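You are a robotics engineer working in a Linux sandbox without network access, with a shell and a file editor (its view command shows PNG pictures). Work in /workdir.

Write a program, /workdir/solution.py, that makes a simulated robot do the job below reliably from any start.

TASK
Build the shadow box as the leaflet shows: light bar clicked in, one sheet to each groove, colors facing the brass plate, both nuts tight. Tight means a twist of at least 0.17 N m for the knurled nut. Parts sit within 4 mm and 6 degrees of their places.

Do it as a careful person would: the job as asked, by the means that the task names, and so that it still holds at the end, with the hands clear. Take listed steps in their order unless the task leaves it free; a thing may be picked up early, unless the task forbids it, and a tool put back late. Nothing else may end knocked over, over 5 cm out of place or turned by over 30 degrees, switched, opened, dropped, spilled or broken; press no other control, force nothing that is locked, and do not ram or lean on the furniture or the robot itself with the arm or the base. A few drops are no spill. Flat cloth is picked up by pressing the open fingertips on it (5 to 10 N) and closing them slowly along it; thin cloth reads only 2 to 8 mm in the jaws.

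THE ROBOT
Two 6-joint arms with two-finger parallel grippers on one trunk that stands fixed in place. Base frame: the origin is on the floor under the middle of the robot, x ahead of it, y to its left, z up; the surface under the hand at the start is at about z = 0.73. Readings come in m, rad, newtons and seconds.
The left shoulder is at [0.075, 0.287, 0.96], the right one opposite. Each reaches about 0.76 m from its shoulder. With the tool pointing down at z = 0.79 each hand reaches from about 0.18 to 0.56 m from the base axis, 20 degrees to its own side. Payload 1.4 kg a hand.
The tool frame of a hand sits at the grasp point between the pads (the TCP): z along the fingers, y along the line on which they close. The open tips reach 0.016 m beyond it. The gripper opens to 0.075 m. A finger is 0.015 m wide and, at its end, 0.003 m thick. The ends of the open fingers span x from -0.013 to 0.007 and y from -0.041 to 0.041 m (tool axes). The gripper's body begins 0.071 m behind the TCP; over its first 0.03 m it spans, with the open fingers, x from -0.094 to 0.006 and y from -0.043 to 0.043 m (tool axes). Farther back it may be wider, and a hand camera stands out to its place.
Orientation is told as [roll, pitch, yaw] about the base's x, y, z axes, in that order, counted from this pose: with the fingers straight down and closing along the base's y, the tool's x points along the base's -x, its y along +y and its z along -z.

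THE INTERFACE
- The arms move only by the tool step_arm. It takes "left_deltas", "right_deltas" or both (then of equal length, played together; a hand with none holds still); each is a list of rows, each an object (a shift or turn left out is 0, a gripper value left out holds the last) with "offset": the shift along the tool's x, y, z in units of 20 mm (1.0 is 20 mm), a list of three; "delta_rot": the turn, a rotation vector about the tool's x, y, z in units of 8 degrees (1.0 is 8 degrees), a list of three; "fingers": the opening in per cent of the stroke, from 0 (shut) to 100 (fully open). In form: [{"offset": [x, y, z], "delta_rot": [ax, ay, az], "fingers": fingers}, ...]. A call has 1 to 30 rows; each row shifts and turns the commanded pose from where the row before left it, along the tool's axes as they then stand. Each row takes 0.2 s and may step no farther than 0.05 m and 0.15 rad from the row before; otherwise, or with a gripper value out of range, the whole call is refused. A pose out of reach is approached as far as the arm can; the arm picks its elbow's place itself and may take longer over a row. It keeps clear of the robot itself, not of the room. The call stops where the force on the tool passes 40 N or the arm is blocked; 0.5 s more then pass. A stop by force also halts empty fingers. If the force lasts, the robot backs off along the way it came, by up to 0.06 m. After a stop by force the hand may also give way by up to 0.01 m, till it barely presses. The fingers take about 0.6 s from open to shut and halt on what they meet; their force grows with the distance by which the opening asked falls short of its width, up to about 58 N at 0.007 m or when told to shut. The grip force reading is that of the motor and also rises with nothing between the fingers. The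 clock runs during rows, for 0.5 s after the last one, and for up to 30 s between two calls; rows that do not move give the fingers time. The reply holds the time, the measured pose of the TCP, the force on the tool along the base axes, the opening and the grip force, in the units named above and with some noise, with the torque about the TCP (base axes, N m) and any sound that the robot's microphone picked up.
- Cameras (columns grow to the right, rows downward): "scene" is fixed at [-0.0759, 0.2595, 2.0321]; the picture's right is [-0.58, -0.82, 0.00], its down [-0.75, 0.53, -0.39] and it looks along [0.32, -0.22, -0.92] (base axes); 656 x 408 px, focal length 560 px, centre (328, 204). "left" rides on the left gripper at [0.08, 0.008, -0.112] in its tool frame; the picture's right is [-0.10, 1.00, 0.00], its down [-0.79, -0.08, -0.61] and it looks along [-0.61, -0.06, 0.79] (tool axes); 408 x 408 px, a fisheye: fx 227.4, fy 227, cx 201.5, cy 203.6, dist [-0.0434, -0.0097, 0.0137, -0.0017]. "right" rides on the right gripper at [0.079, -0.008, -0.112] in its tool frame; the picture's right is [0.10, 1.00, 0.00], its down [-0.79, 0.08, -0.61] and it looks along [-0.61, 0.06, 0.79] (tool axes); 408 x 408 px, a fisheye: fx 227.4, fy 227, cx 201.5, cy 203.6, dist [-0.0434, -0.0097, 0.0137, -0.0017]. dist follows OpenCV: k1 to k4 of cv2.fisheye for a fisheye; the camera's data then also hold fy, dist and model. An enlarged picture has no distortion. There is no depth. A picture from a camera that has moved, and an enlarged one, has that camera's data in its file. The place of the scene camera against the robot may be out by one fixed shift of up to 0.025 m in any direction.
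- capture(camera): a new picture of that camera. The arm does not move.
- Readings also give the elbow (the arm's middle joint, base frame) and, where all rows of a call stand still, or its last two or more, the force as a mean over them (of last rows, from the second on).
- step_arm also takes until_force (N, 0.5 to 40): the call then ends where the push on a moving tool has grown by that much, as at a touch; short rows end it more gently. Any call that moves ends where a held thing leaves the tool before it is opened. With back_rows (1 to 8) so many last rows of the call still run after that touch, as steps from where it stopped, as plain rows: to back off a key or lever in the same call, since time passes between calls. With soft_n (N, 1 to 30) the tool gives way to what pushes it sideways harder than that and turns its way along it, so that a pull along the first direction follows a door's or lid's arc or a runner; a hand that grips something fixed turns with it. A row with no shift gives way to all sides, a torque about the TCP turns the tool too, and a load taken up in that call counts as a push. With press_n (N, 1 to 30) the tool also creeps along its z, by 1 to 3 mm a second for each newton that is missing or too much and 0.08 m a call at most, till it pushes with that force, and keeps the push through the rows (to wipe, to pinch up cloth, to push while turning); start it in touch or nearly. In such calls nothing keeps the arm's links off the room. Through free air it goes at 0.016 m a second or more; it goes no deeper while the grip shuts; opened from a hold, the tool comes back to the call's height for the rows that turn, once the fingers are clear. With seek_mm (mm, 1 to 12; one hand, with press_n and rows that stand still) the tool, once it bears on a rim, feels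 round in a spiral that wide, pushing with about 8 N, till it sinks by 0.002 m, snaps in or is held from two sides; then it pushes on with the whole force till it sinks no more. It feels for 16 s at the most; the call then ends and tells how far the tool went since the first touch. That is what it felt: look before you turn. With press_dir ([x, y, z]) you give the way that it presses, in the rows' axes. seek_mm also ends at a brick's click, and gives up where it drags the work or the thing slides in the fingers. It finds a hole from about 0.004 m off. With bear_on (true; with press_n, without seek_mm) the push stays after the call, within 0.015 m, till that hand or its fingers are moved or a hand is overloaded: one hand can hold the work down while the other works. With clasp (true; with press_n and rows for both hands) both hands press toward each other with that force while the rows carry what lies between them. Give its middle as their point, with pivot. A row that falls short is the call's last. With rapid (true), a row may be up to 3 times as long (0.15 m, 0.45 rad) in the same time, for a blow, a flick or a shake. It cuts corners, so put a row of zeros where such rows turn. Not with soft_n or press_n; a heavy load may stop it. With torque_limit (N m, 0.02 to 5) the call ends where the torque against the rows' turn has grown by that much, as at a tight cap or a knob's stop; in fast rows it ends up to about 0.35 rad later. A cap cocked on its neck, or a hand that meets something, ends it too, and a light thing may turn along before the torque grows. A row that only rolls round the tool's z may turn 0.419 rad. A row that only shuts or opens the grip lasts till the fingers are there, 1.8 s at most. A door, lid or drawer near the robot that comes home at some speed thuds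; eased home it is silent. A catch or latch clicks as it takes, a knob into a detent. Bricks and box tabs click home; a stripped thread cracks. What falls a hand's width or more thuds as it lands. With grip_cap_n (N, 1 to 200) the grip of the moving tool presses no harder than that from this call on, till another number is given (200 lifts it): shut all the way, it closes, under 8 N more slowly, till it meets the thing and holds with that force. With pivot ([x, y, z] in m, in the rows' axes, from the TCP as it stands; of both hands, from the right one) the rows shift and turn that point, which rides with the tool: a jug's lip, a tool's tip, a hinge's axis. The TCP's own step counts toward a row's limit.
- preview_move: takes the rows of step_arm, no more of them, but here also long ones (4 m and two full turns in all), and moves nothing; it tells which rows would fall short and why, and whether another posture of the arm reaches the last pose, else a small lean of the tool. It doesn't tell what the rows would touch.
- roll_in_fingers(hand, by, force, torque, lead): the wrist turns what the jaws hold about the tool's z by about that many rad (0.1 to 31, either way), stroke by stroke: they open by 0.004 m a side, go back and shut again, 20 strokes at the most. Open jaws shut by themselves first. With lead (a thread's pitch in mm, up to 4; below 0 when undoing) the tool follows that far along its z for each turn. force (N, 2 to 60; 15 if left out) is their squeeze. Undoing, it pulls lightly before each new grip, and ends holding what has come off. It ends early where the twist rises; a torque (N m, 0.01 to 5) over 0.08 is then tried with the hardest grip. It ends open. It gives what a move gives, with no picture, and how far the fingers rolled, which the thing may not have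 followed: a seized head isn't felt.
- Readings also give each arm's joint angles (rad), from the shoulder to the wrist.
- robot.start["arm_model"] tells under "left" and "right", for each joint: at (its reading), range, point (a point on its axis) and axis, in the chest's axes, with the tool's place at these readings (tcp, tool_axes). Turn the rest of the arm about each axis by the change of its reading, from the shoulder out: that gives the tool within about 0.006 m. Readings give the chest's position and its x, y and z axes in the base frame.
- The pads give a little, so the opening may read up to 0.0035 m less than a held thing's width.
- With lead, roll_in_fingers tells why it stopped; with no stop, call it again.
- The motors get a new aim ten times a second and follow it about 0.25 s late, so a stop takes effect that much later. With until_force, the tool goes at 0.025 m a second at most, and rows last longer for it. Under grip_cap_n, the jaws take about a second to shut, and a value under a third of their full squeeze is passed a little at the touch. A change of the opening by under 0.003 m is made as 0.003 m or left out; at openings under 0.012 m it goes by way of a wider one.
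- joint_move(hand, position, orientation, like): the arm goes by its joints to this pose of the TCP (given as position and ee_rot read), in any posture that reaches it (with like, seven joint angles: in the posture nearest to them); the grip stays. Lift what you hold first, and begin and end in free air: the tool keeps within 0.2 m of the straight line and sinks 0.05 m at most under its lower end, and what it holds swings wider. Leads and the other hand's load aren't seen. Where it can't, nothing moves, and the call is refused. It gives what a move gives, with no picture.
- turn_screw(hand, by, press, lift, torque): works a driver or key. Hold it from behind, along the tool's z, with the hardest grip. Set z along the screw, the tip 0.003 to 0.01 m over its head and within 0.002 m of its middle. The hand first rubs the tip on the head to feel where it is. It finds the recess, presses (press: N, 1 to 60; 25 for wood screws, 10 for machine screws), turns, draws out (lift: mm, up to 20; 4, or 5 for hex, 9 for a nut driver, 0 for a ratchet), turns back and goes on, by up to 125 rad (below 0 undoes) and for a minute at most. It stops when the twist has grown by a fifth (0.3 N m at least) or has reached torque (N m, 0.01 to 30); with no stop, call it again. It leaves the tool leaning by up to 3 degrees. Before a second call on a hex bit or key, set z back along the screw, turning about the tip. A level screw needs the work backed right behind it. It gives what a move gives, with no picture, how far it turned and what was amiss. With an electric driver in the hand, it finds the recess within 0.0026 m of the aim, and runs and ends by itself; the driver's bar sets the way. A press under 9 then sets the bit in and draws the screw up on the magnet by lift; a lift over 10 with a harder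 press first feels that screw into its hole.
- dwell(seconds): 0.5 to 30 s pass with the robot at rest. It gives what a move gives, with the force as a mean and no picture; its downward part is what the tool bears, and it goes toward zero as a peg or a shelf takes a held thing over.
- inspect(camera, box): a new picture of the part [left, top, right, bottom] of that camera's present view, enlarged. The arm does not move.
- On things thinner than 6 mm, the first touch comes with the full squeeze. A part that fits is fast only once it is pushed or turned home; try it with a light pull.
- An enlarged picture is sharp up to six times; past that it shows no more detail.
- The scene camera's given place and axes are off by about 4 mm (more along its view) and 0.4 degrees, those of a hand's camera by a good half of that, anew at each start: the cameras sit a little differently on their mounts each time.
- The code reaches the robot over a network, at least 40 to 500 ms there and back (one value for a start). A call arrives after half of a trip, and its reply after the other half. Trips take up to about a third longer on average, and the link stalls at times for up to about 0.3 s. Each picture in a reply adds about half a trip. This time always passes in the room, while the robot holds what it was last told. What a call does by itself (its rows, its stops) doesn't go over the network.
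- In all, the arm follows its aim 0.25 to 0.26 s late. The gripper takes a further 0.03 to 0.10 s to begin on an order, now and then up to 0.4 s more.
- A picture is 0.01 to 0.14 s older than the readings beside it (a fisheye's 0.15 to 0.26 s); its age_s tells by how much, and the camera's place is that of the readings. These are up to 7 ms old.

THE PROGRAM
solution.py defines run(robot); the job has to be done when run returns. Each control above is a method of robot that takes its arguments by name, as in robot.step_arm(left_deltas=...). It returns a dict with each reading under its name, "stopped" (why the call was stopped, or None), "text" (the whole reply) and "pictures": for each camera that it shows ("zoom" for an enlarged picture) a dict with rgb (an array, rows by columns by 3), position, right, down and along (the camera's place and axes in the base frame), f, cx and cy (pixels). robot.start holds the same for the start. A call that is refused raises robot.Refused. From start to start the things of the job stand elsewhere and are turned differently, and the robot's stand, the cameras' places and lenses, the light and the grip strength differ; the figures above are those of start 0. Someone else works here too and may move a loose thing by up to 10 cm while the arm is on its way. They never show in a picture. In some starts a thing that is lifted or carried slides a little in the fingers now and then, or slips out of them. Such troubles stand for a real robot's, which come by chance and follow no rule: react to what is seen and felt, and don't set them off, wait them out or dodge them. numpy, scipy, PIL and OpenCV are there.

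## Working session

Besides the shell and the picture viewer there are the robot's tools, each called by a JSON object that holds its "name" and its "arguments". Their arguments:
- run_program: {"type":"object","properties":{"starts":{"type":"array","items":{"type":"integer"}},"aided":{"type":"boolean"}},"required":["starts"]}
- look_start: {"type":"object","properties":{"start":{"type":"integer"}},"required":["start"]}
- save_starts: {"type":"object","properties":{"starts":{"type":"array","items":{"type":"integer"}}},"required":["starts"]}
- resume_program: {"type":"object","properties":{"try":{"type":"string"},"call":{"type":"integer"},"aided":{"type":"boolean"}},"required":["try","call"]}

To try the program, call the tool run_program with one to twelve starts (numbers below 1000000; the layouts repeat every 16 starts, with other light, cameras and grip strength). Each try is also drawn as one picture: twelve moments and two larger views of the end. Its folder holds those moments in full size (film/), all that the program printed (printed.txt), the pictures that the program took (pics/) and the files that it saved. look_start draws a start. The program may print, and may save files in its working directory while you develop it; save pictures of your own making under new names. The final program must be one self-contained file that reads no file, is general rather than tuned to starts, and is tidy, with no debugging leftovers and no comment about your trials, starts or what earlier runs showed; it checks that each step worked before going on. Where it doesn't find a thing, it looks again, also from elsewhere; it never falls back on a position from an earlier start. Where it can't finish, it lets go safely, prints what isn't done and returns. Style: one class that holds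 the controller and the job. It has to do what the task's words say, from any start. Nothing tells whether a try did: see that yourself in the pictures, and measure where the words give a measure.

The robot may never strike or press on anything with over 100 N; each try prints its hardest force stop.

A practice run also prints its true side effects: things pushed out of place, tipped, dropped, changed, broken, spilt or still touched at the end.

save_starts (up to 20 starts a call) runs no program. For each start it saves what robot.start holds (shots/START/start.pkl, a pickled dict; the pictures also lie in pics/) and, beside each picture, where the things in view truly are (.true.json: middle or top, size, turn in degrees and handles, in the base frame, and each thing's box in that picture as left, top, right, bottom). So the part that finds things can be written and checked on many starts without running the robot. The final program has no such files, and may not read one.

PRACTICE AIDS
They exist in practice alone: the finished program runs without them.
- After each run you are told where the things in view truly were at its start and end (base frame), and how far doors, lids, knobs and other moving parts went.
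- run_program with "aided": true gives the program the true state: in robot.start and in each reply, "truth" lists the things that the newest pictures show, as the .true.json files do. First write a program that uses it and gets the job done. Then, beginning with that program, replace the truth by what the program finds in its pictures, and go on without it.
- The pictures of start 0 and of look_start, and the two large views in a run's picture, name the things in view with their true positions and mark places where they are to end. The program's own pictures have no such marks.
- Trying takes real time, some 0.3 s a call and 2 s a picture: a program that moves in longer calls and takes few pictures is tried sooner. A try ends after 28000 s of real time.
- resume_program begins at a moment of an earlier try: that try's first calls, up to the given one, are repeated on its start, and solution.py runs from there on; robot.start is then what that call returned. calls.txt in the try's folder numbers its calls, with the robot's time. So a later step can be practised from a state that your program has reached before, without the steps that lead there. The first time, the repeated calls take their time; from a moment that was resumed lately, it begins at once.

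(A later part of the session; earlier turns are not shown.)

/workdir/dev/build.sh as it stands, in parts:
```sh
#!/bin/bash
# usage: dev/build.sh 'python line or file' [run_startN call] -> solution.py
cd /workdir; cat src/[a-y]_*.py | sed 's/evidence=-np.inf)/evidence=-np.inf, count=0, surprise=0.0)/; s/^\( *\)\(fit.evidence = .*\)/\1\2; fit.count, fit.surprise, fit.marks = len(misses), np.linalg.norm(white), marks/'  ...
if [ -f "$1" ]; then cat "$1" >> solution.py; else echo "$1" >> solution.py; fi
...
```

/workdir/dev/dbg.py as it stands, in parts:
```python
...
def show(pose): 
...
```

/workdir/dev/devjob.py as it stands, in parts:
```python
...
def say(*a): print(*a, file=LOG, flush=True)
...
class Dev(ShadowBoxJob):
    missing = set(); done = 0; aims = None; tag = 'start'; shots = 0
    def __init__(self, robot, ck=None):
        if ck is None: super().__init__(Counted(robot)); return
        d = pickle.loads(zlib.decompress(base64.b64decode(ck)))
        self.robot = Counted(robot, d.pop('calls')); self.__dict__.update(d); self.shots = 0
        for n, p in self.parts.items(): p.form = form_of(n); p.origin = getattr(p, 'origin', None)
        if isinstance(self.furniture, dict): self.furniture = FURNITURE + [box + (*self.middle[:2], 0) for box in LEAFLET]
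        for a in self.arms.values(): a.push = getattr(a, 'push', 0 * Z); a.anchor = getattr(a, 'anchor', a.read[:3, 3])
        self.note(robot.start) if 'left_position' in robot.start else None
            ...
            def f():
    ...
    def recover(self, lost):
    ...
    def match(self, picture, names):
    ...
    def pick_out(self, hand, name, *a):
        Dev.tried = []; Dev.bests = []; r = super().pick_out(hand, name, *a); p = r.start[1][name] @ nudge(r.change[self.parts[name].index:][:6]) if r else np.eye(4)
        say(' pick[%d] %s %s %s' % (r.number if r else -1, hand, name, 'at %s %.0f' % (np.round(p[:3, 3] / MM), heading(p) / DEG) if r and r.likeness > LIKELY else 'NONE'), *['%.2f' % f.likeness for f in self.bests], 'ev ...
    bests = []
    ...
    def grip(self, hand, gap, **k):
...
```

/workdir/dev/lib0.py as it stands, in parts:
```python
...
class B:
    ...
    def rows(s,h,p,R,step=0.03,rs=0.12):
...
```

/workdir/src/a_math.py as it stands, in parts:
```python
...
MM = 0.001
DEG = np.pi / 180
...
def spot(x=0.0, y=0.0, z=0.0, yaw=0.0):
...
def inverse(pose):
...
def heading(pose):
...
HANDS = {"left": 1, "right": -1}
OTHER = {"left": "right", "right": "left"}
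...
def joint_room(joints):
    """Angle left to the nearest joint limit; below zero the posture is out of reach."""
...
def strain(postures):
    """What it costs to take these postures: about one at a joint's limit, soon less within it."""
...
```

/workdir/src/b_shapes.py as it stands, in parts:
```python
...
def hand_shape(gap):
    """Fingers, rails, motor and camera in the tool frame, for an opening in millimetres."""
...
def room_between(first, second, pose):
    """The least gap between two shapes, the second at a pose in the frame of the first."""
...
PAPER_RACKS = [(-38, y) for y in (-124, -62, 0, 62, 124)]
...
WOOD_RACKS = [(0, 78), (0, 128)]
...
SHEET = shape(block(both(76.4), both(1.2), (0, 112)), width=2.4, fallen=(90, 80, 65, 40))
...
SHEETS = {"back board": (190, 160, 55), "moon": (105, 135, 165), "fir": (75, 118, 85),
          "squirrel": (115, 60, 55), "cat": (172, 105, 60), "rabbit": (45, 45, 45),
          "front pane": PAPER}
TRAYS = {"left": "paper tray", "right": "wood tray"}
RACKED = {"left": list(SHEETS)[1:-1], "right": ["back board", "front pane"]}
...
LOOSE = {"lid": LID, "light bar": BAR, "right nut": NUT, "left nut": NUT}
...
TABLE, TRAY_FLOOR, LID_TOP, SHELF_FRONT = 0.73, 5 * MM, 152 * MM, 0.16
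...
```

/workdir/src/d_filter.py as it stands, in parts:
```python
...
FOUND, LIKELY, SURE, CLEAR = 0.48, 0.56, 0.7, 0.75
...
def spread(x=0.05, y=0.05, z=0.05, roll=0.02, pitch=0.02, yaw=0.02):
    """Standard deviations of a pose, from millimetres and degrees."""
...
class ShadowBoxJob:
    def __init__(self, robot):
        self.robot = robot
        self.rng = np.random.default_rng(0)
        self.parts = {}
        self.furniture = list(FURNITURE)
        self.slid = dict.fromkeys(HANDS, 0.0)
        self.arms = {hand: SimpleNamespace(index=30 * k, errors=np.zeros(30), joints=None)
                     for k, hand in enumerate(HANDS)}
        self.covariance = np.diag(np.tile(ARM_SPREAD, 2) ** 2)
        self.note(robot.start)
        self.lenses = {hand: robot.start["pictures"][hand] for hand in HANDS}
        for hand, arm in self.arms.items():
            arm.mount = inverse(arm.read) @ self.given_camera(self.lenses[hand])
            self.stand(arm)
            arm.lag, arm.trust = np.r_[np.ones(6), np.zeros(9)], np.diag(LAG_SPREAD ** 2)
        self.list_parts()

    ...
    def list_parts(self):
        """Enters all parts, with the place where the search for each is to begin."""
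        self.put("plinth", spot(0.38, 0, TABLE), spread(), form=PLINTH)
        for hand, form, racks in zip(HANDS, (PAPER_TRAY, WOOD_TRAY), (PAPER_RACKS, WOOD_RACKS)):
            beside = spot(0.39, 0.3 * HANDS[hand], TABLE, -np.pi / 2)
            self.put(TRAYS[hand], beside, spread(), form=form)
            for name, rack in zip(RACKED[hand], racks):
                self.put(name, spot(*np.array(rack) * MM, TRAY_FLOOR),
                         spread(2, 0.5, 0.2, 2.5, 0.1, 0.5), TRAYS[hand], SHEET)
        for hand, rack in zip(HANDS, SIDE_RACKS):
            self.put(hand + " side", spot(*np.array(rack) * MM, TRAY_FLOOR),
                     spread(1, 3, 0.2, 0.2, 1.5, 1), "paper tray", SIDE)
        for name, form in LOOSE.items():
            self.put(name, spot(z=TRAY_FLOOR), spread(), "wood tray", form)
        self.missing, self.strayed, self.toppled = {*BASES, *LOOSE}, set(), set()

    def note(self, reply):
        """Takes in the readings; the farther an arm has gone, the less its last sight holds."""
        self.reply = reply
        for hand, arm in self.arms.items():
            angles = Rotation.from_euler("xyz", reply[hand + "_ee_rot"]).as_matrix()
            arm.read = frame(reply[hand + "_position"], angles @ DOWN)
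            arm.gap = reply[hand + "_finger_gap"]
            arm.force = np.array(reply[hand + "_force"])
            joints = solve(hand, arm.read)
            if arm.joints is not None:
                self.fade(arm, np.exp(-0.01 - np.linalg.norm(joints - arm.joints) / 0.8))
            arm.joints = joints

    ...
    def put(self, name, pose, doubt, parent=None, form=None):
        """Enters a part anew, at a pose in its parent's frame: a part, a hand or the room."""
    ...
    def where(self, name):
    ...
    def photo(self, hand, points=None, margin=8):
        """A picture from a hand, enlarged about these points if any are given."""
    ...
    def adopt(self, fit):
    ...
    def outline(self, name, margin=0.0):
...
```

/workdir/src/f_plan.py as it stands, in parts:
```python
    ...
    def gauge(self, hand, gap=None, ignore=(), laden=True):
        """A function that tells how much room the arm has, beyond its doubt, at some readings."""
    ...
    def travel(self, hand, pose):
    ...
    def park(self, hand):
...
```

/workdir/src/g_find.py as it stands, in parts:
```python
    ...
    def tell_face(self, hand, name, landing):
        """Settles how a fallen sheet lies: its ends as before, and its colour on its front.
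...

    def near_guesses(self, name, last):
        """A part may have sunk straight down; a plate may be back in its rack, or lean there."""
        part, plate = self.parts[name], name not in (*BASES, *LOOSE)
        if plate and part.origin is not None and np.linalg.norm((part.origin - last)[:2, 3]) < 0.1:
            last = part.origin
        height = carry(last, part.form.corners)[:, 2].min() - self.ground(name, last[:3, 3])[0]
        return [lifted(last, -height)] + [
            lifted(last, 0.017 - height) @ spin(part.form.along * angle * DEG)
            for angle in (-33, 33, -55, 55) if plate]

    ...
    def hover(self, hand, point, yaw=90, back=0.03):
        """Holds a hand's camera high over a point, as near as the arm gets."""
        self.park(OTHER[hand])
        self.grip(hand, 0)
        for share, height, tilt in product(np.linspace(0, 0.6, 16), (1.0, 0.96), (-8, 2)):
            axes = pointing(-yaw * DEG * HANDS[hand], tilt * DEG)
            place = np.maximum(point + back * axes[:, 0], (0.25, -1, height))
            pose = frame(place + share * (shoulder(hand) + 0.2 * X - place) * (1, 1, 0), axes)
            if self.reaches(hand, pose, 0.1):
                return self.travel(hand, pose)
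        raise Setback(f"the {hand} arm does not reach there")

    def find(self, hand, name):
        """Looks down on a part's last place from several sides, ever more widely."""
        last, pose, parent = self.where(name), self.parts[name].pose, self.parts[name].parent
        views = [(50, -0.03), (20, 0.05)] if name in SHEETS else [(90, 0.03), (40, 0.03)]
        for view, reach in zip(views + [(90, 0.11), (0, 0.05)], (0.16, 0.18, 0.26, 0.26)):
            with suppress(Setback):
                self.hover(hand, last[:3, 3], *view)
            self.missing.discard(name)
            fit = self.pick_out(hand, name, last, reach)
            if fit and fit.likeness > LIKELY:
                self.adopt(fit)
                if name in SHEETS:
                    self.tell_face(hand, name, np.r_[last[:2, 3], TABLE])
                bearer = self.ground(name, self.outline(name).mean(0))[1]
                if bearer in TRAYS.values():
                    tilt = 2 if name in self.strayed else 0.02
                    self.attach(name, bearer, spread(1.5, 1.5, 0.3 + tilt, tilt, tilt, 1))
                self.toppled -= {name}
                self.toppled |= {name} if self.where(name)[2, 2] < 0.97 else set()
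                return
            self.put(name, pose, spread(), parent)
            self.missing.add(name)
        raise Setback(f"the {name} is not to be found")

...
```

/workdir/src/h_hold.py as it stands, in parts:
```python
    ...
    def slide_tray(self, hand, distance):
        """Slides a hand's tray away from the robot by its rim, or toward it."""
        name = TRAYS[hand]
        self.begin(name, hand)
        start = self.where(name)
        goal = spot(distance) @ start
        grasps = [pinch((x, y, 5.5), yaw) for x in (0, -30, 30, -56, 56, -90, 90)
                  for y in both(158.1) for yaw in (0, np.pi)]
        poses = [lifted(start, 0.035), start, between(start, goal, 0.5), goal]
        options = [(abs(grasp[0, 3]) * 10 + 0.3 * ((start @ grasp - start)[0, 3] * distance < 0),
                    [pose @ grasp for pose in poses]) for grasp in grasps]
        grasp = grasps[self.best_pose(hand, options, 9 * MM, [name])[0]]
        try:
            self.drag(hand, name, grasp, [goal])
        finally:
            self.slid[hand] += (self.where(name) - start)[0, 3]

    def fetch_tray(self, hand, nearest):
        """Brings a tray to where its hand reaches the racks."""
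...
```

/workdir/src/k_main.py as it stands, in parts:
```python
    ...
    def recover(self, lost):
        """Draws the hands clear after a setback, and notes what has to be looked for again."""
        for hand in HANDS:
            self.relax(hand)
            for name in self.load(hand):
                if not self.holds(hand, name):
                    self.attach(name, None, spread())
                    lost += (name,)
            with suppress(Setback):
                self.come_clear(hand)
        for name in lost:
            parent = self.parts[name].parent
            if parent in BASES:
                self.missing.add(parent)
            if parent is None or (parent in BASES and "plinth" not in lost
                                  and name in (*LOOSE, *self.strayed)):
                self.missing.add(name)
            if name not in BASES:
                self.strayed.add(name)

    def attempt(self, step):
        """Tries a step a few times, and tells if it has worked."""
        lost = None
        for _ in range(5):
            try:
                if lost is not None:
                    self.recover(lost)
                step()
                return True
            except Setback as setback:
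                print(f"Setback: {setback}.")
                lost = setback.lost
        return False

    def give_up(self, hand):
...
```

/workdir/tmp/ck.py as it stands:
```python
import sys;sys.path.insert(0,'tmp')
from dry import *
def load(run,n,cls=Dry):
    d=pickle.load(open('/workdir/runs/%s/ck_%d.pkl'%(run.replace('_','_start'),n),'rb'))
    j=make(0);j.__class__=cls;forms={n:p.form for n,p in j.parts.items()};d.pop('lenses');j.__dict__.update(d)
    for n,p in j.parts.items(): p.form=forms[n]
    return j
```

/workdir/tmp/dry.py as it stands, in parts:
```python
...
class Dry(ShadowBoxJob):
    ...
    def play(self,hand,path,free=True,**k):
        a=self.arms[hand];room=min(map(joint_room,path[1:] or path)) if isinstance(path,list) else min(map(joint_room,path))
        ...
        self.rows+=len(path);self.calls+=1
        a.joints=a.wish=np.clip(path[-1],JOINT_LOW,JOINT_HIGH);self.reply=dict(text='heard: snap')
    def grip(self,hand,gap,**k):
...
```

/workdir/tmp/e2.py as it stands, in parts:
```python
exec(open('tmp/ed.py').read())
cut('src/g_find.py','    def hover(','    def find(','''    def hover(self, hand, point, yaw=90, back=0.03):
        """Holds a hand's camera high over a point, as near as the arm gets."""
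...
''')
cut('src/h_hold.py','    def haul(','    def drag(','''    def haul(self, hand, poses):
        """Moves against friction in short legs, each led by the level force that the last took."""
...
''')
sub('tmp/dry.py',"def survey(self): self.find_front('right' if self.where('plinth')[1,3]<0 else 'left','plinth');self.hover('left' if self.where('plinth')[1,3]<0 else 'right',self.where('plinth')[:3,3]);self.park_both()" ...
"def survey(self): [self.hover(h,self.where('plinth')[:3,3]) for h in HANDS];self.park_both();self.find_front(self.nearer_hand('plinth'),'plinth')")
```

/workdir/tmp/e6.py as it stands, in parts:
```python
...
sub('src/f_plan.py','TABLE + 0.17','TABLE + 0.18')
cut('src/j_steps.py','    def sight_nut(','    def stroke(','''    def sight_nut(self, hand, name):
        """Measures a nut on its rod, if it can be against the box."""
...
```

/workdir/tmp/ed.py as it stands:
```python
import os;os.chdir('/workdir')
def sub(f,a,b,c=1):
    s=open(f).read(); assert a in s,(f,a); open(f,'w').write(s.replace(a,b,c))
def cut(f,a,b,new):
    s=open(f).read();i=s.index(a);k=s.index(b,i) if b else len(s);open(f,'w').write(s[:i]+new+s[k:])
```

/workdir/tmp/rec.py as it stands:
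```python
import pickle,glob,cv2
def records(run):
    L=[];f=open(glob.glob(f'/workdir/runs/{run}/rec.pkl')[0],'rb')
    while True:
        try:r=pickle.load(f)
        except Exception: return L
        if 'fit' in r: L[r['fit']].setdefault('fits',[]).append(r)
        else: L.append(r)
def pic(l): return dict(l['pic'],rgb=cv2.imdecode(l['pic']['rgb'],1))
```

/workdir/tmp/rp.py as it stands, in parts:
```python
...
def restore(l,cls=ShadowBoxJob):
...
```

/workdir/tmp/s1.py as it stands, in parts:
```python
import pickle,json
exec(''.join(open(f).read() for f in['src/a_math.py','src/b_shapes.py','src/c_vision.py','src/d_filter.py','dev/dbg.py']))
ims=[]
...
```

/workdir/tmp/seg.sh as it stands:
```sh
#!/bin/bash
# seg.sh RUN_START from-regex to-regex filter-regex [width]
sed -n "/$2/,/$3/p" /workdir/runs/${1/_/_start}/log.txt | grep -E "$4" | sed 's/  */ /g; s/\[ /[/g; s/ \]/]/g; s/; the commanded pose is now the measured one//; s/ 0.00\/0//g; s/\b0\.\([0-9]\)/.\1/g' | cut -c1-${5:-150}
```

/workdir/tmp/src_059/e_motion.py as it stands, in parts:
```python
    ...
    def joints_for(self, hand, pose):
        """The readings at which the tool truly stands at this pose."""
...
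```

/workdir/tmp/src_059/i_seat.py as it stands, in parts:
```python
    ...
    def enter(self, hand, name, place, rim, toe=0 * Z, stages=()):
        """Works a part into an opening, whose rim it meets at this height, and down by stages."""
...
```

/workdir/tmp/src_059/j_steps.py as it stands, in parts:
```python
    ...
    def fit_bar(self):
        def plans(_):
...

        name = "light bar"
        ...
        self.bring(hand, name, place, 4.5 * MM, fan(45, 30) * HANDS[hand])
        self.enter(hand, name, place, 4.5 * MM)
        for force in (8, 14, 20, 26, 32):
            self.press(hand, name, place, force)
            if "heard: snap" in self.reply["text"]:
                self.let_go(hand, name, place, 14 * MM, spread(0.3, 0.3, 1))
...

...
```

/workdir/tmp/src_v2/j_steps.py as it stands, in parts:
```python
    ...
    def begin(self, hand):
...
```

```bash
cd /workdir && cat > tmp/t10.py <<'EOF'
import sys;sys.path.insert(0,'/workdir/tmp')
from ck import *
def explain(j,hand,options,gap,ignore):
    cl=j.gauge(hand,gap,ignore,laden=False);rows=[]
    for k,(cost,poses) in enumerate(options):
        q=[j.joints_for(hand,p) for p in poses]
        rows.append((cost+strain(q)+sum(np.exp(-cl(x)/.002) for x in q),k,np.round(poses[1][:2,3]/MM),round(heading(poses[1])/DEG),'room',[round(joint_room(x)/DEG) for x in q],'clear',[round(cl(x)/MM) for x in q]))
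    for r in sorted(rows,key=lambda r:r[0])[:7]: print('%.1f'%r[0],*r[1:])
class E(Dry):
    def best_pose(self,hand,options,gap=None,ignore=(),spare=0):
        explain(self,hand,options,gap,ignore);raise SystemExit
j=load(sys.argv[1],int(sys.argv[2]),E);j.stage='x';j.out=[]
print(show(j.where('paper tray')),show(j.where('plinth')),j.middle)
j.fetch_tray('left',.345)
EOF
python3 tmp/t10.py 065_80 283; grep "==.*left side" runs/064_start64/log.txt runs/065_start76/log.txt; python3 tmp/t10.py 064_64 $(grep "==.*left side" runs/064_start64/log.txt | sed 's/.*checkpoint //; s/ .*//'); python3 tmp/t10.py 065_76 $(grep "==.*left side" runs/065_start76/log.txt | sed 's/.*checkpoint //; s/ .*//')
```

```text
[309.1 241.5 729.9] [  0.     0.   -91.43] [286.9 -22.4 730. ] [  0.01  -0.01 -90.32] [ 0.3  -0.05  0.73]
23.8 15 [469. 294.] -91 room [34, 34, 31, 28] clear [-5, -5, 1, 4]
24.1 23 [469. 327.] -91 room [33, 33, 30, 27] clear [-5, -5, 1, 4]
25.1 7 [468. 268.] -91 room [32, 32, 32, 28] clear [-5, -5, 1, 2]
46.4 26 [465. 148.] 89 room [26, 27, 23, 19] clear [30, 4, 4, -8]
70.0 18 [466. 182.] 89 room [29, 30, 26, 22] clear [7, 4, 4, -8]
118.1 10 [466. 208.] 89 room [30, 31, 28, 24] clear [-5, -5, 2, -9]
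140.1 2 [467. 238.] 89 room [32, 33, 29, 26] clear [-5, -5, 1, -10]
runs/064_start64/log.txt:== set in the left side: checkpoint 204 t=364 cpu=25
runs/065_start76/log.txt:== set in the left side: checkpoint 236 t=397 cpu=32
[309.9 237.9 730. ] [  0.    0.  -91.5] [286.6 -27.9 730. ] [ -0.01  -0.01 -90.81] [ 0.3  -0.05  0.73]
22.2 26 [466. 144.] 88 room [26, 27, 24, 20] clear [30, 5, 5, -6]
23.9 15 [469. 290.] -92 room [33, 34, 31, 27] clear [-5, -5, 1, 5]
24.1 23 [470. 324.] -92 room [33, 33, 30, 26] clear [-5, -5, 1, 5]
25.5 7 [469. 264.] -92 room [33, 33, 31, 28] clear [-5, -5, 0, 1]
33.5 18 [466. 178.] 88 room [29, 30, 26, 23] clear [7, 4, 5, -7]
68.4 10 [467. 204.] 88 room [31, 31, 28, 24] clear [-5, -5, 1, -8]
90.3 2 [468. 234.] 88 room [32, 33, 30, 26] clear [-5, -5, 1, -8]
[511.8 237.8 729.9] [  0.     0.   -89.82] [377.6 -33.8 730. ] [  0.01  -0.01 -90.05] [ 0.51 -0.06  0.73]
0.9 16 [354. 181.] 90 room [29, 28, 22, 17] clear [7, 5, 5, 5]
22.5 21 [353. 327.] -90 room [25, 24, 17, 12] clear [-5, -5, 5, 5]
22.6 0 [354. 237.] 90 room [26, 25, 19, 13] clear [-5, -5, 5, 5]
22.8 8 [354. 207.] 90 room [27, 27, 21, 15] clear [-5, -5, 5, 5]
22.9 4 [354. 267.] 90 room [25, 24, 18, 12] clear [-5, -5, 5, 5]
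23.7 13 [354. 293.] -90 room [24, 23, 16, 11] clear [-5, -5, 5, 5]
29.5 5 [354. 267.] -90 room [23, 23, 16, 10] clear [-5, -6, 5, 5]
```

```bash
cd /workdir && cat > tmp/e1.py <<'EOF'
exec(open('/workdir/tmp/ed.py').read())
sub('src/d_filter.py', '''        self.reply = reply
''', '''        self.reply = reply
        self.clicked |= "heard: snap" in reply["text"]
''')
sub('src/d_filter.py', '''        self.slid = dict.fromkeys(HANDS, 0.0)
''', '''        self.slid, self.clicked = dict.fromkeys(HANDS, 0.0), False
''')
sub('src/j_steps.py', '''        self.enter(hand, name, place, 4.5 * MM)
''', '''        self.clicked = False
        self.enter(hand, name, place, 4.5 * MM)
''')
sub('src/j_steps.py', '''if "heard: snap" in self.reply["text"]:''', '''if self.clicked:''')
sub('src/h_hold.py', '''        name = TRAYS[hand]
        self.begin(name, hand)
''', '''        def cost(grasp):
            pushing = (start @ grasp - start)[0, 3] * distance < 0
            rooms = [room_between(self.parts[other].form, hand_shape(9),
                                  inverse(self.parts[other].pose) @ grasp)
                     for other in self.load(name)]
            return abs(grasp[0, 3]) * 10 + 0.3 * pushing + 1e4 * (min(rooms, default=1) < 2 * MM)

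        name = TRAYS[hand]
        self.begin(name, hand)
''')
sub('src/h_hold.py', '''        options = [(abs(grasp[0, 3]) * 10 + 0.3 * ((start @ grasp - start)[0, 3] * distance < 0),
                    [pose @ grasp for pose in poses]) for grasp in grasps]
''', '''        options = [(cost(grasp), [pose @ grasp for pose in poses]) for grasp in grasps]
''')
sub('dev/devjob.py', "    missing = set(); done = 0;", "    clicked = False; missing = set(); done = 0;")
sub('tmp/dry.py', "self.reply=dict(text='heard: snap')", "self.reply=dict(text='');self.clicked=True")
EOF
python3 tmp/e1.py; python3 tmp/t10.py 065_80 283 | head -4; python3 -c "
import pickle;d=pickle.load(open('shots/'+sorted(__import__('os').listdir('shots'))[0]+'/start.pkl','rb'));print(d.keys())"
tmp/seg.sh 065_76 'slide in the moon' 'slide in the cat' 'step_arm|!!|truth#.*(tray|squ|cat)|pick|DROP|grip left .0|see.*(squ|cat)[a-z]* \[[^;]*$' 150 | head -40
```

```text
[309.1 241.5 729.9] [  0.     0.   -91.43] [286.9 -22.4 730. ] [  0.01  -0.01 -90.32] [ 0.3  -0.05  0.73]
46.4 26 [465. 148.] 89 room [26, 27, 23, 19] clear [30, 4, 4, -8]
70.0 18 [466. 182.] 89 room [29, 30, 26, 22] clear [7, 4, 4, -8]
10023.8 15 [469. 294.] -91 room [34, 34, 31, 28] clear [-5, -5, 1, 4]
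dict_keys(['stopped', 'text', 't', 'left_position', 'left_ee_rot', 'left_force', 'left_torque', 'left_finger_gap', 'left_grip_force', 'left_joint angles', 'left_elbow', 'right_position', 'right_ee_rot', 'right_force', 'right_torque', 'right_finger_gap', 'right_grip_force', 'right_joint angles', 'right_elbow', 'chest position', 'chest axes', 'pictures', 'arm_model'])
 grip left 20.0 -> 19.7 (0 N)
 #342 DROPPED
!! fir: the left arm has stopped: out of reach @fit_sheet>take>rise>glide>play>play
 pick[114] left fir at [472. 274. 754.] -90 .17 .74 .50 .38 .19 ev 64
 truth#367 cat paper-cut [555 287 791 -82 4]
 truth#367 squirrel paper-cut [311 243 791 -82 4]
 truth#367 paper-cut tray [435 230 742 -82 0]
 truth#369 cat paper-cut [555 294 791 -80 4]
 grip left 20.0 -> 19.7 (0 N)
 see[133] left q0.50/.59 n176 s5.1 squirrel [-.9 6. .4] [1.09 -.22 9.78] 
 see[134] left q0.39/.52 n176 s3.3 squirrel [-2.3 -8.6 -2.7] [-.65 .14 .6] 
 grip left 20.0 -> 20.0 (0 N)
!! squirrel: the fingers have missed the squirrel @fit_sheet>take>take_hold
 pick[137] left paper tray at [438. 229. 730.] -80 .18 .81 ev 280
 grip left 20.0 -> 20.0 (0 N)
 see[138] left q0.37/.42/.46/.45/.48 n165 s1.3 squirrel [1.7 12.2 -4.7] [6.97 1.83 -6.64] 
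 see[139] left q0.45/.47/.49/.55/.45 n162 s1.6 squirrel [11.4 -6.6 2.3] [-3.23 5.95 -.36] 
 truth#432 squirrel paper-cut [309 243 791 -79 0]
 truth#434 squirrel paper-cut [310 243 912 -79 0]
 truth#435 squirrel paper-cut [376 -18 954 -90 8]
 truth#441 squirrel paper-cut [378 -11 932 -91 1]
 truth#445 squirrel paper-cut [376 -28 927 -91 2]
 truth#446 squirrel paper-cut [375 -28 921 -91 2]
 truth#447 squirrel paper-cut [377 -30 915 -91 1]
 truth#448 squirrel paper-cut [377 -31 892 -91 0]
 truth#449 squirrel paper-cut [377 -31 815 -90 0]
 grip left 20.0 -> 20.0 (0 N)
 see[149] left q0.30/.33 n169 s1.8 FAIL cat [0. 0. 0.] [0. 0. 0.] 
!! cat: the cat is not where it was @fit_sheet>take>take_hold
 pick[151] left paper tray at [439. 230. 730.] -80 .81 ev 284
 grip left 20.0 -> 20.0 (0 N)
 see[152] left q0.48/.42/.48/.43/.48 n176 s1.4 cat [-4.7 6.6 -.8] [-.21 .09 2.37] 
 see[153] left q0.34/.46/.53/.52/.52 n211 s2.1 cat [-.2 -8.9 -3.] [-5.44 4.06 -1.69] 
 truth#477 cat paper-cut [554 294 821 -80 2]
 truth#479 cat paper-cut [365 -32 960 -90 4]
 truth#484 cat paper-cut [363 -31 932 -90 1]
 truth#488 cat paper-cut [364 -32 920 -90 0]
 truth#489 cat paper-cut [364 -32 911 -90 0]
 truth#490 cat paper-cut [363 -31 888 -90 0]
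 truth#491 cat paper-cut [364 -33 818 -90 0]
```

```bash
cd /workdir && tmp/seg.sh 065_70 'slide in the moon' 'xxx' 'step_arm|!!|truth#.*(tray|fir)|pick|DROP|grip .* .0 ->|see.*fir' 150 | head -48
```

```text
 see[215] left q0.67/.67 n203 s0.9 fir [.5 -2.6 -.4] [-.54 -.04 -.33] 
 see[216] left q0.59/.58 n208 s0.4 fir [0. .4 0.] [.01 -.05 .01] 
 #451 DROPPED
!! fir: the left arm has stopped: out of reach @fit_sheet>take>rise>glide>play>play
 truth#452 fir paper-cut [505 328 798 -90 37]
 pick[219] left fir at [461. 332. 754.] -90 .51 .84 .50 .59 .49 ev 65
 see[223] left q0.82 n169 s0.1 fir [-.1 -.2 .3] [-.14 -.04 -.09] 
 see[224] left q0.90 n157 s1.1 fir [1.9 -.6 -1.2] [.06 -.35 -.24] 
 see[225] right q0.79 n218 s1.5 fir [1. -1.5 -4.9] [.32 -.25 .39] 
 see[226] right q0.72/.72/.69/.66/.77 n160 s1.2 fir [-16.3 4.4 -.4] [-.49 -1.4 1.06] 
 truth#477 fir paper-cut [502 339 801 -96 36]
 truth#477 paper-cut tray [405 308 742 -96 0]
 truth#479 fir paper-cut [504 341 889 -101 35]
 truth#479 paper-cut tray [398 307 742 -100 0]
 truth#480 fir paper-cut [390 -7 1025 -99 36]
 see[227] left q0.52/.54/.51/.58/.61/.52/.60/.49/.64/.57/.69/.50/.68 n138 s0.3 fir [28.5 -1.9 -16.] [.03 -20.65 .74] 
 see[228] left q0.44/.38/.38/.36/.36/.45/.34/.47/.42/.60/.35/.59/.41 n244 s0.9 fir [-12.4 .9 23.8] [.28 17.82 -1.11] 
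 see[229] left q0.55/.55/.50/.55/.60/.46/.47/.43/.43/.44/.39/.47/.29 n181 s1.3 fir [9.6 -1.1 11.] [-1.49 -4.43 .42] 
 truth#493 fir paper-cut [390 8 1153 -93 16]
 truth#494 fir paper-cut [207 420 952 40 33]
 truth#496 fir paper-cut [326 25 952 -86 32]
 see[230] right q0.13/.11/.15/.12/.13/.09/.07/.15/.07/.33/.06/.36 n608 s2.1 FAIL fir [-0. 0. 0.] [0. 0. 0.]; plinth [0. -0. 0.] [0. 0. 0.] .36/213 .33
 see[231] left q0.39/.35 n698 s2.4 FAIL fir [0. 0. 0.] [0. -0. 0.]; plinth [0. 0. 0.] [-0. -0. -0.] .39/136 .62/165 .58/154 .55/243
 see[232] right q0.10/.12/.14/.13/.14/.22/.10/.19/.07/.27/.06/.26 n609 s2.4 FAIL fir [-0. 0. 0.] [0. 0. 0.]; plinth [0. -0. 0.] [0. 0. 0.] .26/212 .37
 see[233] left q0.35/.38 n699 s2.2 FAIL fir [0. 0. 0.] [0. -0. 0.]; plinth [0. 0. 0.] [-0. -0. -0.] .38/138 .63/165 .59/153 .54/243
!! fir: the fir is not seen over its place @fit_sheet>bring>bring>sight_load>sight
 truth#506 fir paper-cut [328 25 971 -88 33]
 truth#507 fir paper-cut [198 421 953 41 37]
 pick[235] right plinth at [284. -4. 730.] -90 .74 ev 187
 truth#516 fir paper-cut [324 30 957 -85 38]
 see[237] right q0.11/.10/.16/.07/.09/.15/.08/.09/.08/.39/.05/.39 n572 s2.3 FAIL fir [0. -0. 0.] [-0. -0. 0.]; plinth [-0. 0. 0.] [0. -0. -0.] .39/196
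 see[238] left q0.25/.34 n688 s3.2 FAIL fir [0. -0. 0.] [-0. -0. -0.]; plinth [0. 0. 0.] [0. 0. 0.] .34/157 .61/166 .61/140 .52/225
 see[239] right q0.06/.10/.07/.06/.12/.13/.11/.09/.08/.17/.06/.37 n593 s2.1 FAIL fir [0. -0. 0.] [-0. -0. 0.]; plinth [-0. 0. 0.] [0. -0. -0.] .37/214
 see[240] left q0.24/.27 n685 s1.2 FAIL fir [0. -0. 0.] [-0. -0. -0.]; plinth [0. 0. 0.] [0. 0. 0.] .26/142 .61/167 .59/143 .51/233
!! fir: the fir is not seen over its place @fit_sheet>bring>bring>sight_load>sight
 truth#526 fir paper-cut [319 30 966 -89 38]
 truth#527 fir paper-cut [196 415 955 38 43]
 pick[252] right plinth at [283. -4. 730.] -90 .69 .35 .28 .69 .17 .09 .09 .16 .13 .12 .70 ev 181
 #546 step_arm: stopped in row 23 (left hand): the held thing left the tool
 truth#546 fir paper-cut [360 53 813 -62 27]
!! fir: the left arm has stopped: stopped in row 23 (left hand): the held thing left the tool @fit_sheet>bring>bring>travel>swing>play>play
 pick[255] right fir at [309. -2. 765.] -89 .65 .35 .21 .14 .20 .15 .14 -.09 .05 .08 .12 .19 .31 .19 -.17 .19 .20 .22 .11 .07 .20 .11 .25 .24 .05 .07 
 see[293] right q0.91 n254 s1.0 fir [6.5 -.3 1.5] [-.19 .75 .24] 
 see[294] right q0.73/.87 n169 s2.9 fir [-3.1 1.3 3.7] [.59 -.07 -.46] 
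 see[295] right q0.76 n78 s1.2 fir [-3.4 -2.3 -1.2] [.07 .04 .04] 
 see[296] right q0.78 n90 s0.5 fir [-.4 -.2 -.1] [-0. .05 -.04] 
!! fir: the fingers have missed the fir @fit_sheet>take>set_right>take_up>take_hold
 truth#611 fir paper-cut [373 33 812 -73 31]
```

```bash
cd /workdir && grep -E "^!!.*(left the tool|slipped)" runs/0[3-6]*_start*/log.txt | sed 's/runs\///; s/\/log.txt:!!//; s/the \(left\|right\) arm has stopped: stopped in//; s/the held thing left the tool//; s/>play//g' | cut -c1-120; echo; for d in runs/0[3-6]*_start*; do grep -qE "^== (slide in the front pane|put the trays)" $d/log.txt 2>/dev/null && echo -n "${d#runs/} "; done | wc -w
```

```text
039_start28 left side:  row 6 (left hand): ; the commanded pose is now the measured one @fit_side>take_side>take>rise>gl
039_start28 right nut:  row 6 (right hand): ; the commanded pose is now the measured one @start_nut>bring>bring>travel>s
039_start28 right nut:  row 2 (right hand): ; the commanded pose is now the measured one @start_nut>take_nut>take>rise>g
039_start36 right side:  row 5 (left hand): ; the commanded pose is now the measured one @fit_side>set_down>bring>bring>
041_start38 right nut:  row 8 (right hand): ; the commanded pose is now the measured one @start_nut>bring>bring>travel>s
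046_start47 left side:  row 7 (left hand): ; the commanded pose is now the measured one @fit_side>take_to>take>rise>glid
048_start13 left side:  row 6 (left hand): ; the commanded pose is now the measured one @fit_side>take_to>take>rise>glid
048_start8 right side:  row 7 (right hand): ; the commanded pose is now the measured one @fit_side>take_to>take>rise>gli
048_start8 left side:  row 5 (left hand): ; the commanded pose is now the measured one @fit_side>take_to>take>rise>glide
054_start61 left nut:  row 7 (right hand): ; the commanded pose is now the measured one @start_nut>take_to>take>rise>gli
059_start67 left side:  row 5 (left hand): ; the commanded pose is now the measured one @fit_side>take_to>take>rise>glid
059_start68 back board:  row 5 (right hand): ; the commanded pose is now the measured one @fit_sheet>take>rise>glide
065_start70 fir:  row 23 (left hand): ; the commanded pose is now the measured one @fit_sheet>bring>bring>travel>swing

56
```

```bash
cd /workdir && grep -E "pick.*pane" runs/065_start77/log.txt | cut -c1-75 | head -8; python3 - <<'EOF'
import sys;sys.path.insert(0,'/workdir/tmp')
from rec import *
L=records('065_start77')
idx=[i for i,l in enumerate(L) if l['tag']=='front pane' and not l.get('fits')][:4];print(idx,[[round(f['q'],2) for f in L[i+1]['fits']] for i in idx])
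import os;os.system('python3 tmp/w.py 4 0.9 065_77='+','.join(str(i+1) for i in idx))
EOF
tmp/seg.sh 065_71 'slide in the cat' 'slide in the rabbit' 'step_arm|!!|truth#.*(rabbit)|pick|DROP|grip .* .0 ->|see.*rabbit|rel' 130 | head -30
```

```text
 pick[268] right front pane NONE 0.43 0.24 0.31 0.28 0.36 0.19 0.03 0.32 0.
 pick[358] right front pane NONE 0.38 0.21 0.33 0.21 0.39 0.37 0.06 0.25 0.
 pick[389] right front pane NONE 0.24 0.36 0.32 0.22 0.27 0.06 0.30 0.33 0.
 pick[447] right front pane NONE 0.32 0.26 0.29 0.23 0.37 0.22 0.35 -0.01 -
 pick[481] right front pane NONE 0.42 0.08 0.44 0.28 0.19 0.16 0.06 0.23 0.
 pick[539] right front pane NONE 0.29 0.07 0.23 0.13 0.36 0.18 0.18 0.11 0.
 pick[613] right front pane NONE 0.24 0.32 0.31 0.09 0.27 0.12 0.30 0.10 0.
 pick[657] right front pane NONE 0.35 0.25 0.39 0.25 0.35 0.31 0.30 0.15 -0
[267, 323, 379, 427] [[np.float64(0.7)], [np.float64(0.46)], [np.float64(0.47)], [np.float64(0.45)]]
 see[135] left q0.73/.69 n185 s0.5 rabbit [.9 -.2 0.] [-.13 -0. -.07] 
 see[136] left q0.80 n182 s0.6 rabbit [.3 .5 .3] [.02 -.01 .11] 
 #439 DROPPED
!! rabbit: the left arm has stopped: out of reach @fit_sheet>take>rise>glide>play>play
 pick[138] left rabbit at [397. 246. 734.] -86 .62 .37 .45 .32 .48 .34 .34 .16 .13 -.09 .44 .12 .46 .28 .07 .48 .48 .29 .23 -.09 .
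 see[193] left q0.91 n156 s1.3 rabbit [-4.3 .8 6.9] [-.83 .06 -.06] 
 see[194] left q0.92 n135 s3.9 rabbit [5.6 -.1 -7.3] [.76 -.31 .13] 
 see[195] right q0.67/.66/.66/.39/.66 n165 s1.3 rabbit [.8 1.4 -4.3] [.62 -.27 -.45] 
 see[196] right q0.66/.66/.64/.63/.59 n168 s0.5 rabbit [.8 -.2 .3] [-.05 .06 .03] 
 truth#516 rabbit paper-cut [395 250 887 -86 3]
 truth#517 rabbit paper-cut [377 7 1016 -109 110]
 see[197] left q0.86 n220 s1.2 rabbit [-2.2 -2. -4.9] [-.06 -.44 .18] 
 see[198] left q0.86 n214 s0.9 rabbit [.6 .3 -1.1] [.08 .01 .09] 
 see[199] left q0.81 n204 s0.6 rabbit [.6 .2 -.5] [.11 -.02 -.02] 
 truth#530 rabbit paper-cut [377 6 1137 -109 110]
 truth#531 rabbit paper-cut [208 442 966 40 174]
 truth#533 rabbit paper-cut [259 -64 968 -90 179]
 see[200] left q0.78 n488 s1.7 rabbit [-.1 -.5 .5] [-.03 .34 .21]; plinth [.7 .3 .3] [-.07 -.04 -.12] .88/144 .86/61 .86/118 .62/1
 rel [-.7 -1.2 148.9] [.17 .3 .31]
 truth#537 rabbit paper-cut [259 -66 940 -91 179]
 see[201] left q0.77 n540 s1.7 rabbit [-.1 -0. -.1] [.02 .08 -.04]; plinth [-.9 1.4 .1] [-.04 .01 .2] .92/145 .84/65 .82/145 .59/1
 rel [.8 -1.3 121.6] [-.07 .48 -.01]
 truth#540 rabbit paper-cut [261 -65 926 -91 179]
 truth#542 rabbit paper-cut [260 -65 935 -91 179]
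 truth#543 rabbit paper-cut [260 -65 928 -91 179]
 truth#545 rabbit paper-cut [261 -65 935 -91 179]
 truth#546 rabbit paper-cut [261 -65 926 -91 179]
 truth#548 rabbit paper-cut [260 -65 941 -91 179]
 see[202] left q0.77 n539 s0.4 rabbit [-.5 -0. -.1] [.01 .26 -.02]; plinth [-.1 -.1 -.1] [.02 .01 -.03] .92/144 .86/63 .82/147 .59
 rel [.2 -.1 121.6] [0. .32 .09]
```

View /workdir/tmp/m.png

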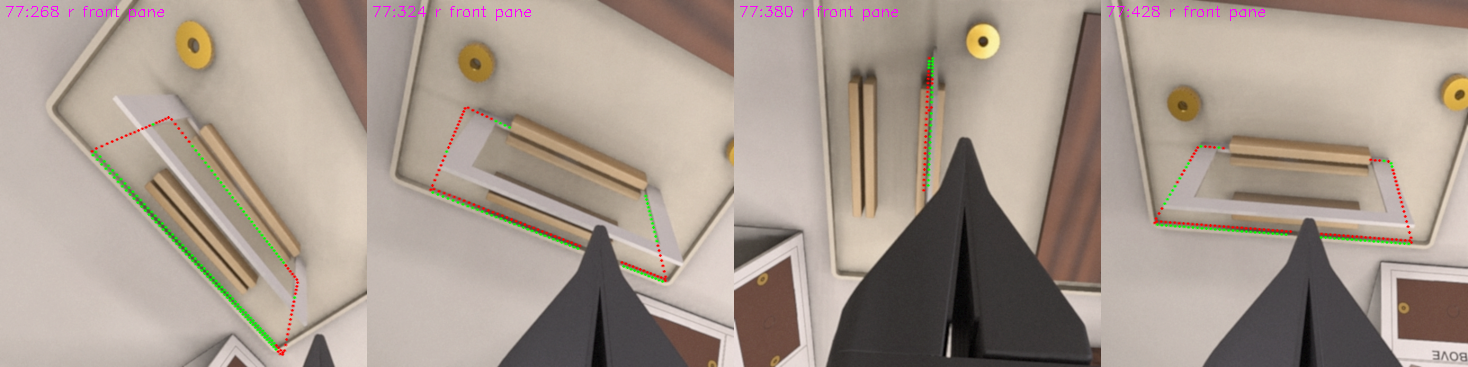

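```bash
cd /workdir && cat > tmp/e1.py <<'EOF'
exec(open('/workdir/tmp/ed.py').read())
sub('src/d_filter.py', '''                self.put(name, spot(*np.array(rack) * MM, TRAY_FLOOR),
                         spread(2, 0.5, 0.2, 2.5, 0.1, 0.5), TRAYS[hand], SHEET)
''', '''                pose = spot(*np.array(rack) * MM, TRAY_FLOOR)
                self.put(name, pose, spread(2, 0.5, 0.2, 2.5, 0.1, 0.5), TRAYS[hand], SHEET)
                self.parts[name].rack = pose, TRAYS[hand]
''')
sub('src/g_find.py', '''    def near_guesses(self, name, last):
        """A part may have sunk straight down; a plate may be back in its rack, or lean there."""
''', '''    def back_in_rack(self, hand, name):
        """Tells if a sheet that was lost stands in its rack."""
        pose, tray = self.parts[name].rack
        self.put(name, pose, spread(5, 0.5, 0.2, 2.5, 0.1, 0.5), tray)
        fit = self.match(self.photo(hand, self.outline(name, 0.03)), [name, tray])
        if fit.quality > LIKELY:
            self.adopt(fit)
            self.strayed.discard(name)
            self.toppled.discard(name)
        return fit.quality > LIKELY

    def near_guesses(self, name, last):
        """A part may have sunk straight down; a plate may lean, with its foot on its rack."""
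''')
sub('src/g_find.py', '''            self.missing.discard(name)
            fit = self.pick_out(hand, name, last, reach)
''', '''            self.missing.discard(name)
            if name in SHEETS and self.back_in_rack(hand, name):
                return
            fit = self.pick_out(hand, name, last, reach)
''')
sub('src/g_find.py', '''                if name in SHEETS:
                    self.tell_face(''', '''                if name in SHEETS and self.where(name)[2, 2] < 0.97:
                    self.tell_face(''')
sub('src/k_main.py', '''        """Tries a step a few times, and tells if it has worked."""
        lost = None
        for _ in range(5):
            try:
                if lost is not None:
                    self.recover(lost)
                step()
                return True
''', '''        """Tries a step a few times, and tells if it has worked.

        A setback may have shifted the trays, so they are looked for again before the next step.
        """
        lost = None
        for count in range(5):
            try:
                if count:
                    self.recover(lost)
                step()
                self.missing.update(TRAYS.values() if count else ())
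                return True
''')
sub('dev/devjob.py', "        for a in self.arms.values(): a.push =", '''        for h, racks in zip(HANDS, (PAPER_RACKS, WOOD_RACKS)):
            for n in RACKED[h]:
                p = self.parts[n]
                if not hasattr(p, 'rack'): p.rack = min([spot(*np.array(r) * MM, TRAY_FLOOR) for r in racks], key=lambda r: np.linalg.norm((self.where(TRAYS[h]) @ r - self.where(n))[:2, 3])), TRAYS[h]
        for a in self.arms.values(): a.push =''')
sub('dev/devjob.py', "    bests = []\n", '''    def back_in_rack(self, hand, name): r = super().back_in_rack(hand, name); f = self.tried[-1]; say(' pick rack[%d] %s %s q%.2f first %.2f' % (f.number, name, r, f.quality, f.first)); return r
    bests = []
''')
EOF
python3 tmp/e1.py; grep -n "missing" src/*.py | cut -c1-140
cat > tmp/t11.py <<'EOF'
import sys;sys.path.insert(0,'/workdir/tmp')
from rp import *
# the rack test on the recorded first close-ups of searches
for run in sys.argv[1:]:
    L=records(run.replace('_','_start'));seen={}
    for i,l in enumerate(L[:-1]):
        n=l['tag']
        if n in SHEETS and not l.get('fits') and L[i+1].get('fits') and L[i+1]['fits'][0]['names']==[n] and seen.get(n,0)<2:
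            seen[n]=seen.get(n,0)+1
            k=next(k for k in range(i,0,-1) if L[k]['state']['parts'][n][2] in TRAYS.values());_,pose,tray=L[k]['state']['parts'][n]
            racks=[spot(*np.array(r)*MM,TRAY_FLOOR) for r in (PAPER_RACKS if 'paper' in tray else WOOD_RACKS)]
            pose=min(racks,key=lambda r:np.linalg.norm((r-pose)[:2,3]))
            j,p=restore(L[i+1]);j.put(n,pose,spread(5,.5,.2,2.5,.1,.5),tray);f=j.match(p,[n,tray])
            print(run,i,n,'q %.2f first %.2f'%(f.quality,f.first),[(t.get('tilt')) for t in L[i+1]['truth'] if n in t['name']])
EOF
python3 tmp/t11.py 065_7{0,1,2,3,4,5,6,7,9} 065_81 064_64
```

```text
src/d_filter.py:72:        self.missing, self.strayed, self.toppled = {*BASES, *LOOSE}, set(), set()
src/f_plan.py:8:                      if not self.missing & {name, part.parent}})
src/f_plan.py:14:                if part.parent == bearer and name not in self.missing]
src/f_plan.py:21:        if self.missing & set(BASES):
src/g_find.py:162:            self.missing.discard(name)
src/g_find.py:178:            self.missing.add(name)
src/g_find.py:198:            if tray in self.missing:
src/g_find.py:201:                    if name in self.missing and self.parts[name].parent == tray:
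src/g_find.py:211:        if "plinth" in self.missing:
src/g_find.py:247:        """Finds what is missing of the things that a step needs, and parks the other hand."""
src/g_find.py:250:        if name in self.missing:
src/k_main.py:32:                self.missing.add(parent)
src/k_main.py:35:                self.missing.add(name)
src/k_main.py:50:                self.missing.update(TRAYS.values() if count else ())Traceback (most recent call last):
  File "/workdir/tmp/t11.py", line 13, in <module>
    j,p=restore(L[i+1]);j.put(n,pose,spread(5,.5,.2,2.5,.1,.5),tray);f=j.match(p,[n,tray])
        ~~~~~~~^^^^^^^^
  File "/workdir/tmp/rp.py", line 12, in restore
    j.note(l['r'])
    ~~~~~~^^^^^^^^
  File "<string>", line 649, in note
KeyError: 'text'
```

```bash
cd /workdir && cat > tmp/e1.py <<'EOF'
exec(open('/workdir/tmp/ed.py').read())
sub('src/g_find.py', '''        self.park(OTHER[hand])
        self.grip(hand, 0)
        for share''', '''        self.park(OTHER[hand])
        for share''')
sub('src/g_find.py', '''                return self.travel(hand, pose)
        raise''', '''                self.travel(hand, pose)
                self.grip(hand, 0)
                return
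        raise''')
sub('tmp/rp.py', "j.note(l['r'])", "j.note(dict(l['r'],text=''))")
EOF
python3 tmp/e1.py; python3 tmp/t11.py 065_7{0,1,2,3,4,5,6,7,9} 065_81 064_64
```

```text
065_70 189 back board q 0.81 first 0.81 [2]
065_70 217 fir q 0.03 first 0.03 [37]
065_70 254 fir q 0.21 first 0.50 [27]
065_71 137 rabbit q 0.85 first 0.87 [3]
065_72 142 back board q 0.84 first 0.84 [2]
065_72 235 cat q 0.31 first 0.31 [99]
065_73 159 moon q 0.88 first 0.97 [2]
065_73 186 squirrel q 0.84 first 0.86 [4]
065_74 148 moon q 0.02 first 0.02 [90]
065_74 243 rabbit q 0.84 first 0.84 [4]
065_75 108 back board q 0.09 first 0.09 [103]
065_75 127 back board q 0.07 first 0.07 [103]
065_76 112 fir q 0.20 first 0.20 [36]
065_76 163 rabbit q 0.55 first 0.55 [101]
065_77 185 squirrel q 0.36 first 0.36 [90]
065_77 267 front pane q 0.64 first 0.64 [3]
065_77 323 front pane q 0.56 first 0.56 [3]
065_79 172 fir q 0.32 first 0.32 [37]
065_79 207 cat q 0.80 first 0.91 [4]
065_79 263 cat q 0.64 first 0.64 [4]
065_81 168 squirrel q 0.76 first 0.76 [4]
065_81 236 cat q 0.91 first 0.91 [4]
064_64 90 moon q 0.33 first 0.33 [37]
064_64 112 fir q 0.20 first 0.20 [37]
064_64 146 cat q 0.88 first 0.91 [4]
```

```bash
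cd /workdir && cat > tmp/e1.py <<'EOF'
exec(open('/workdir/tmp/ed.py').read())
sub('src/k_main.py', "name in (*LOOSE, *self.strayed)):", "name in (*LOOSE, *SHEETS, *self.strayed)):")
EOF
python3 tmp/e1.py; (python3 tmp/dry.py 0 & python3 tmp/dry.py 29; wait) 2>&1 | tail -3; dev/build.sh ''
```

```text
0: rows 2987 65s | !tight release light bar -1.1
29: rows 2825 70s | cat none
built
```

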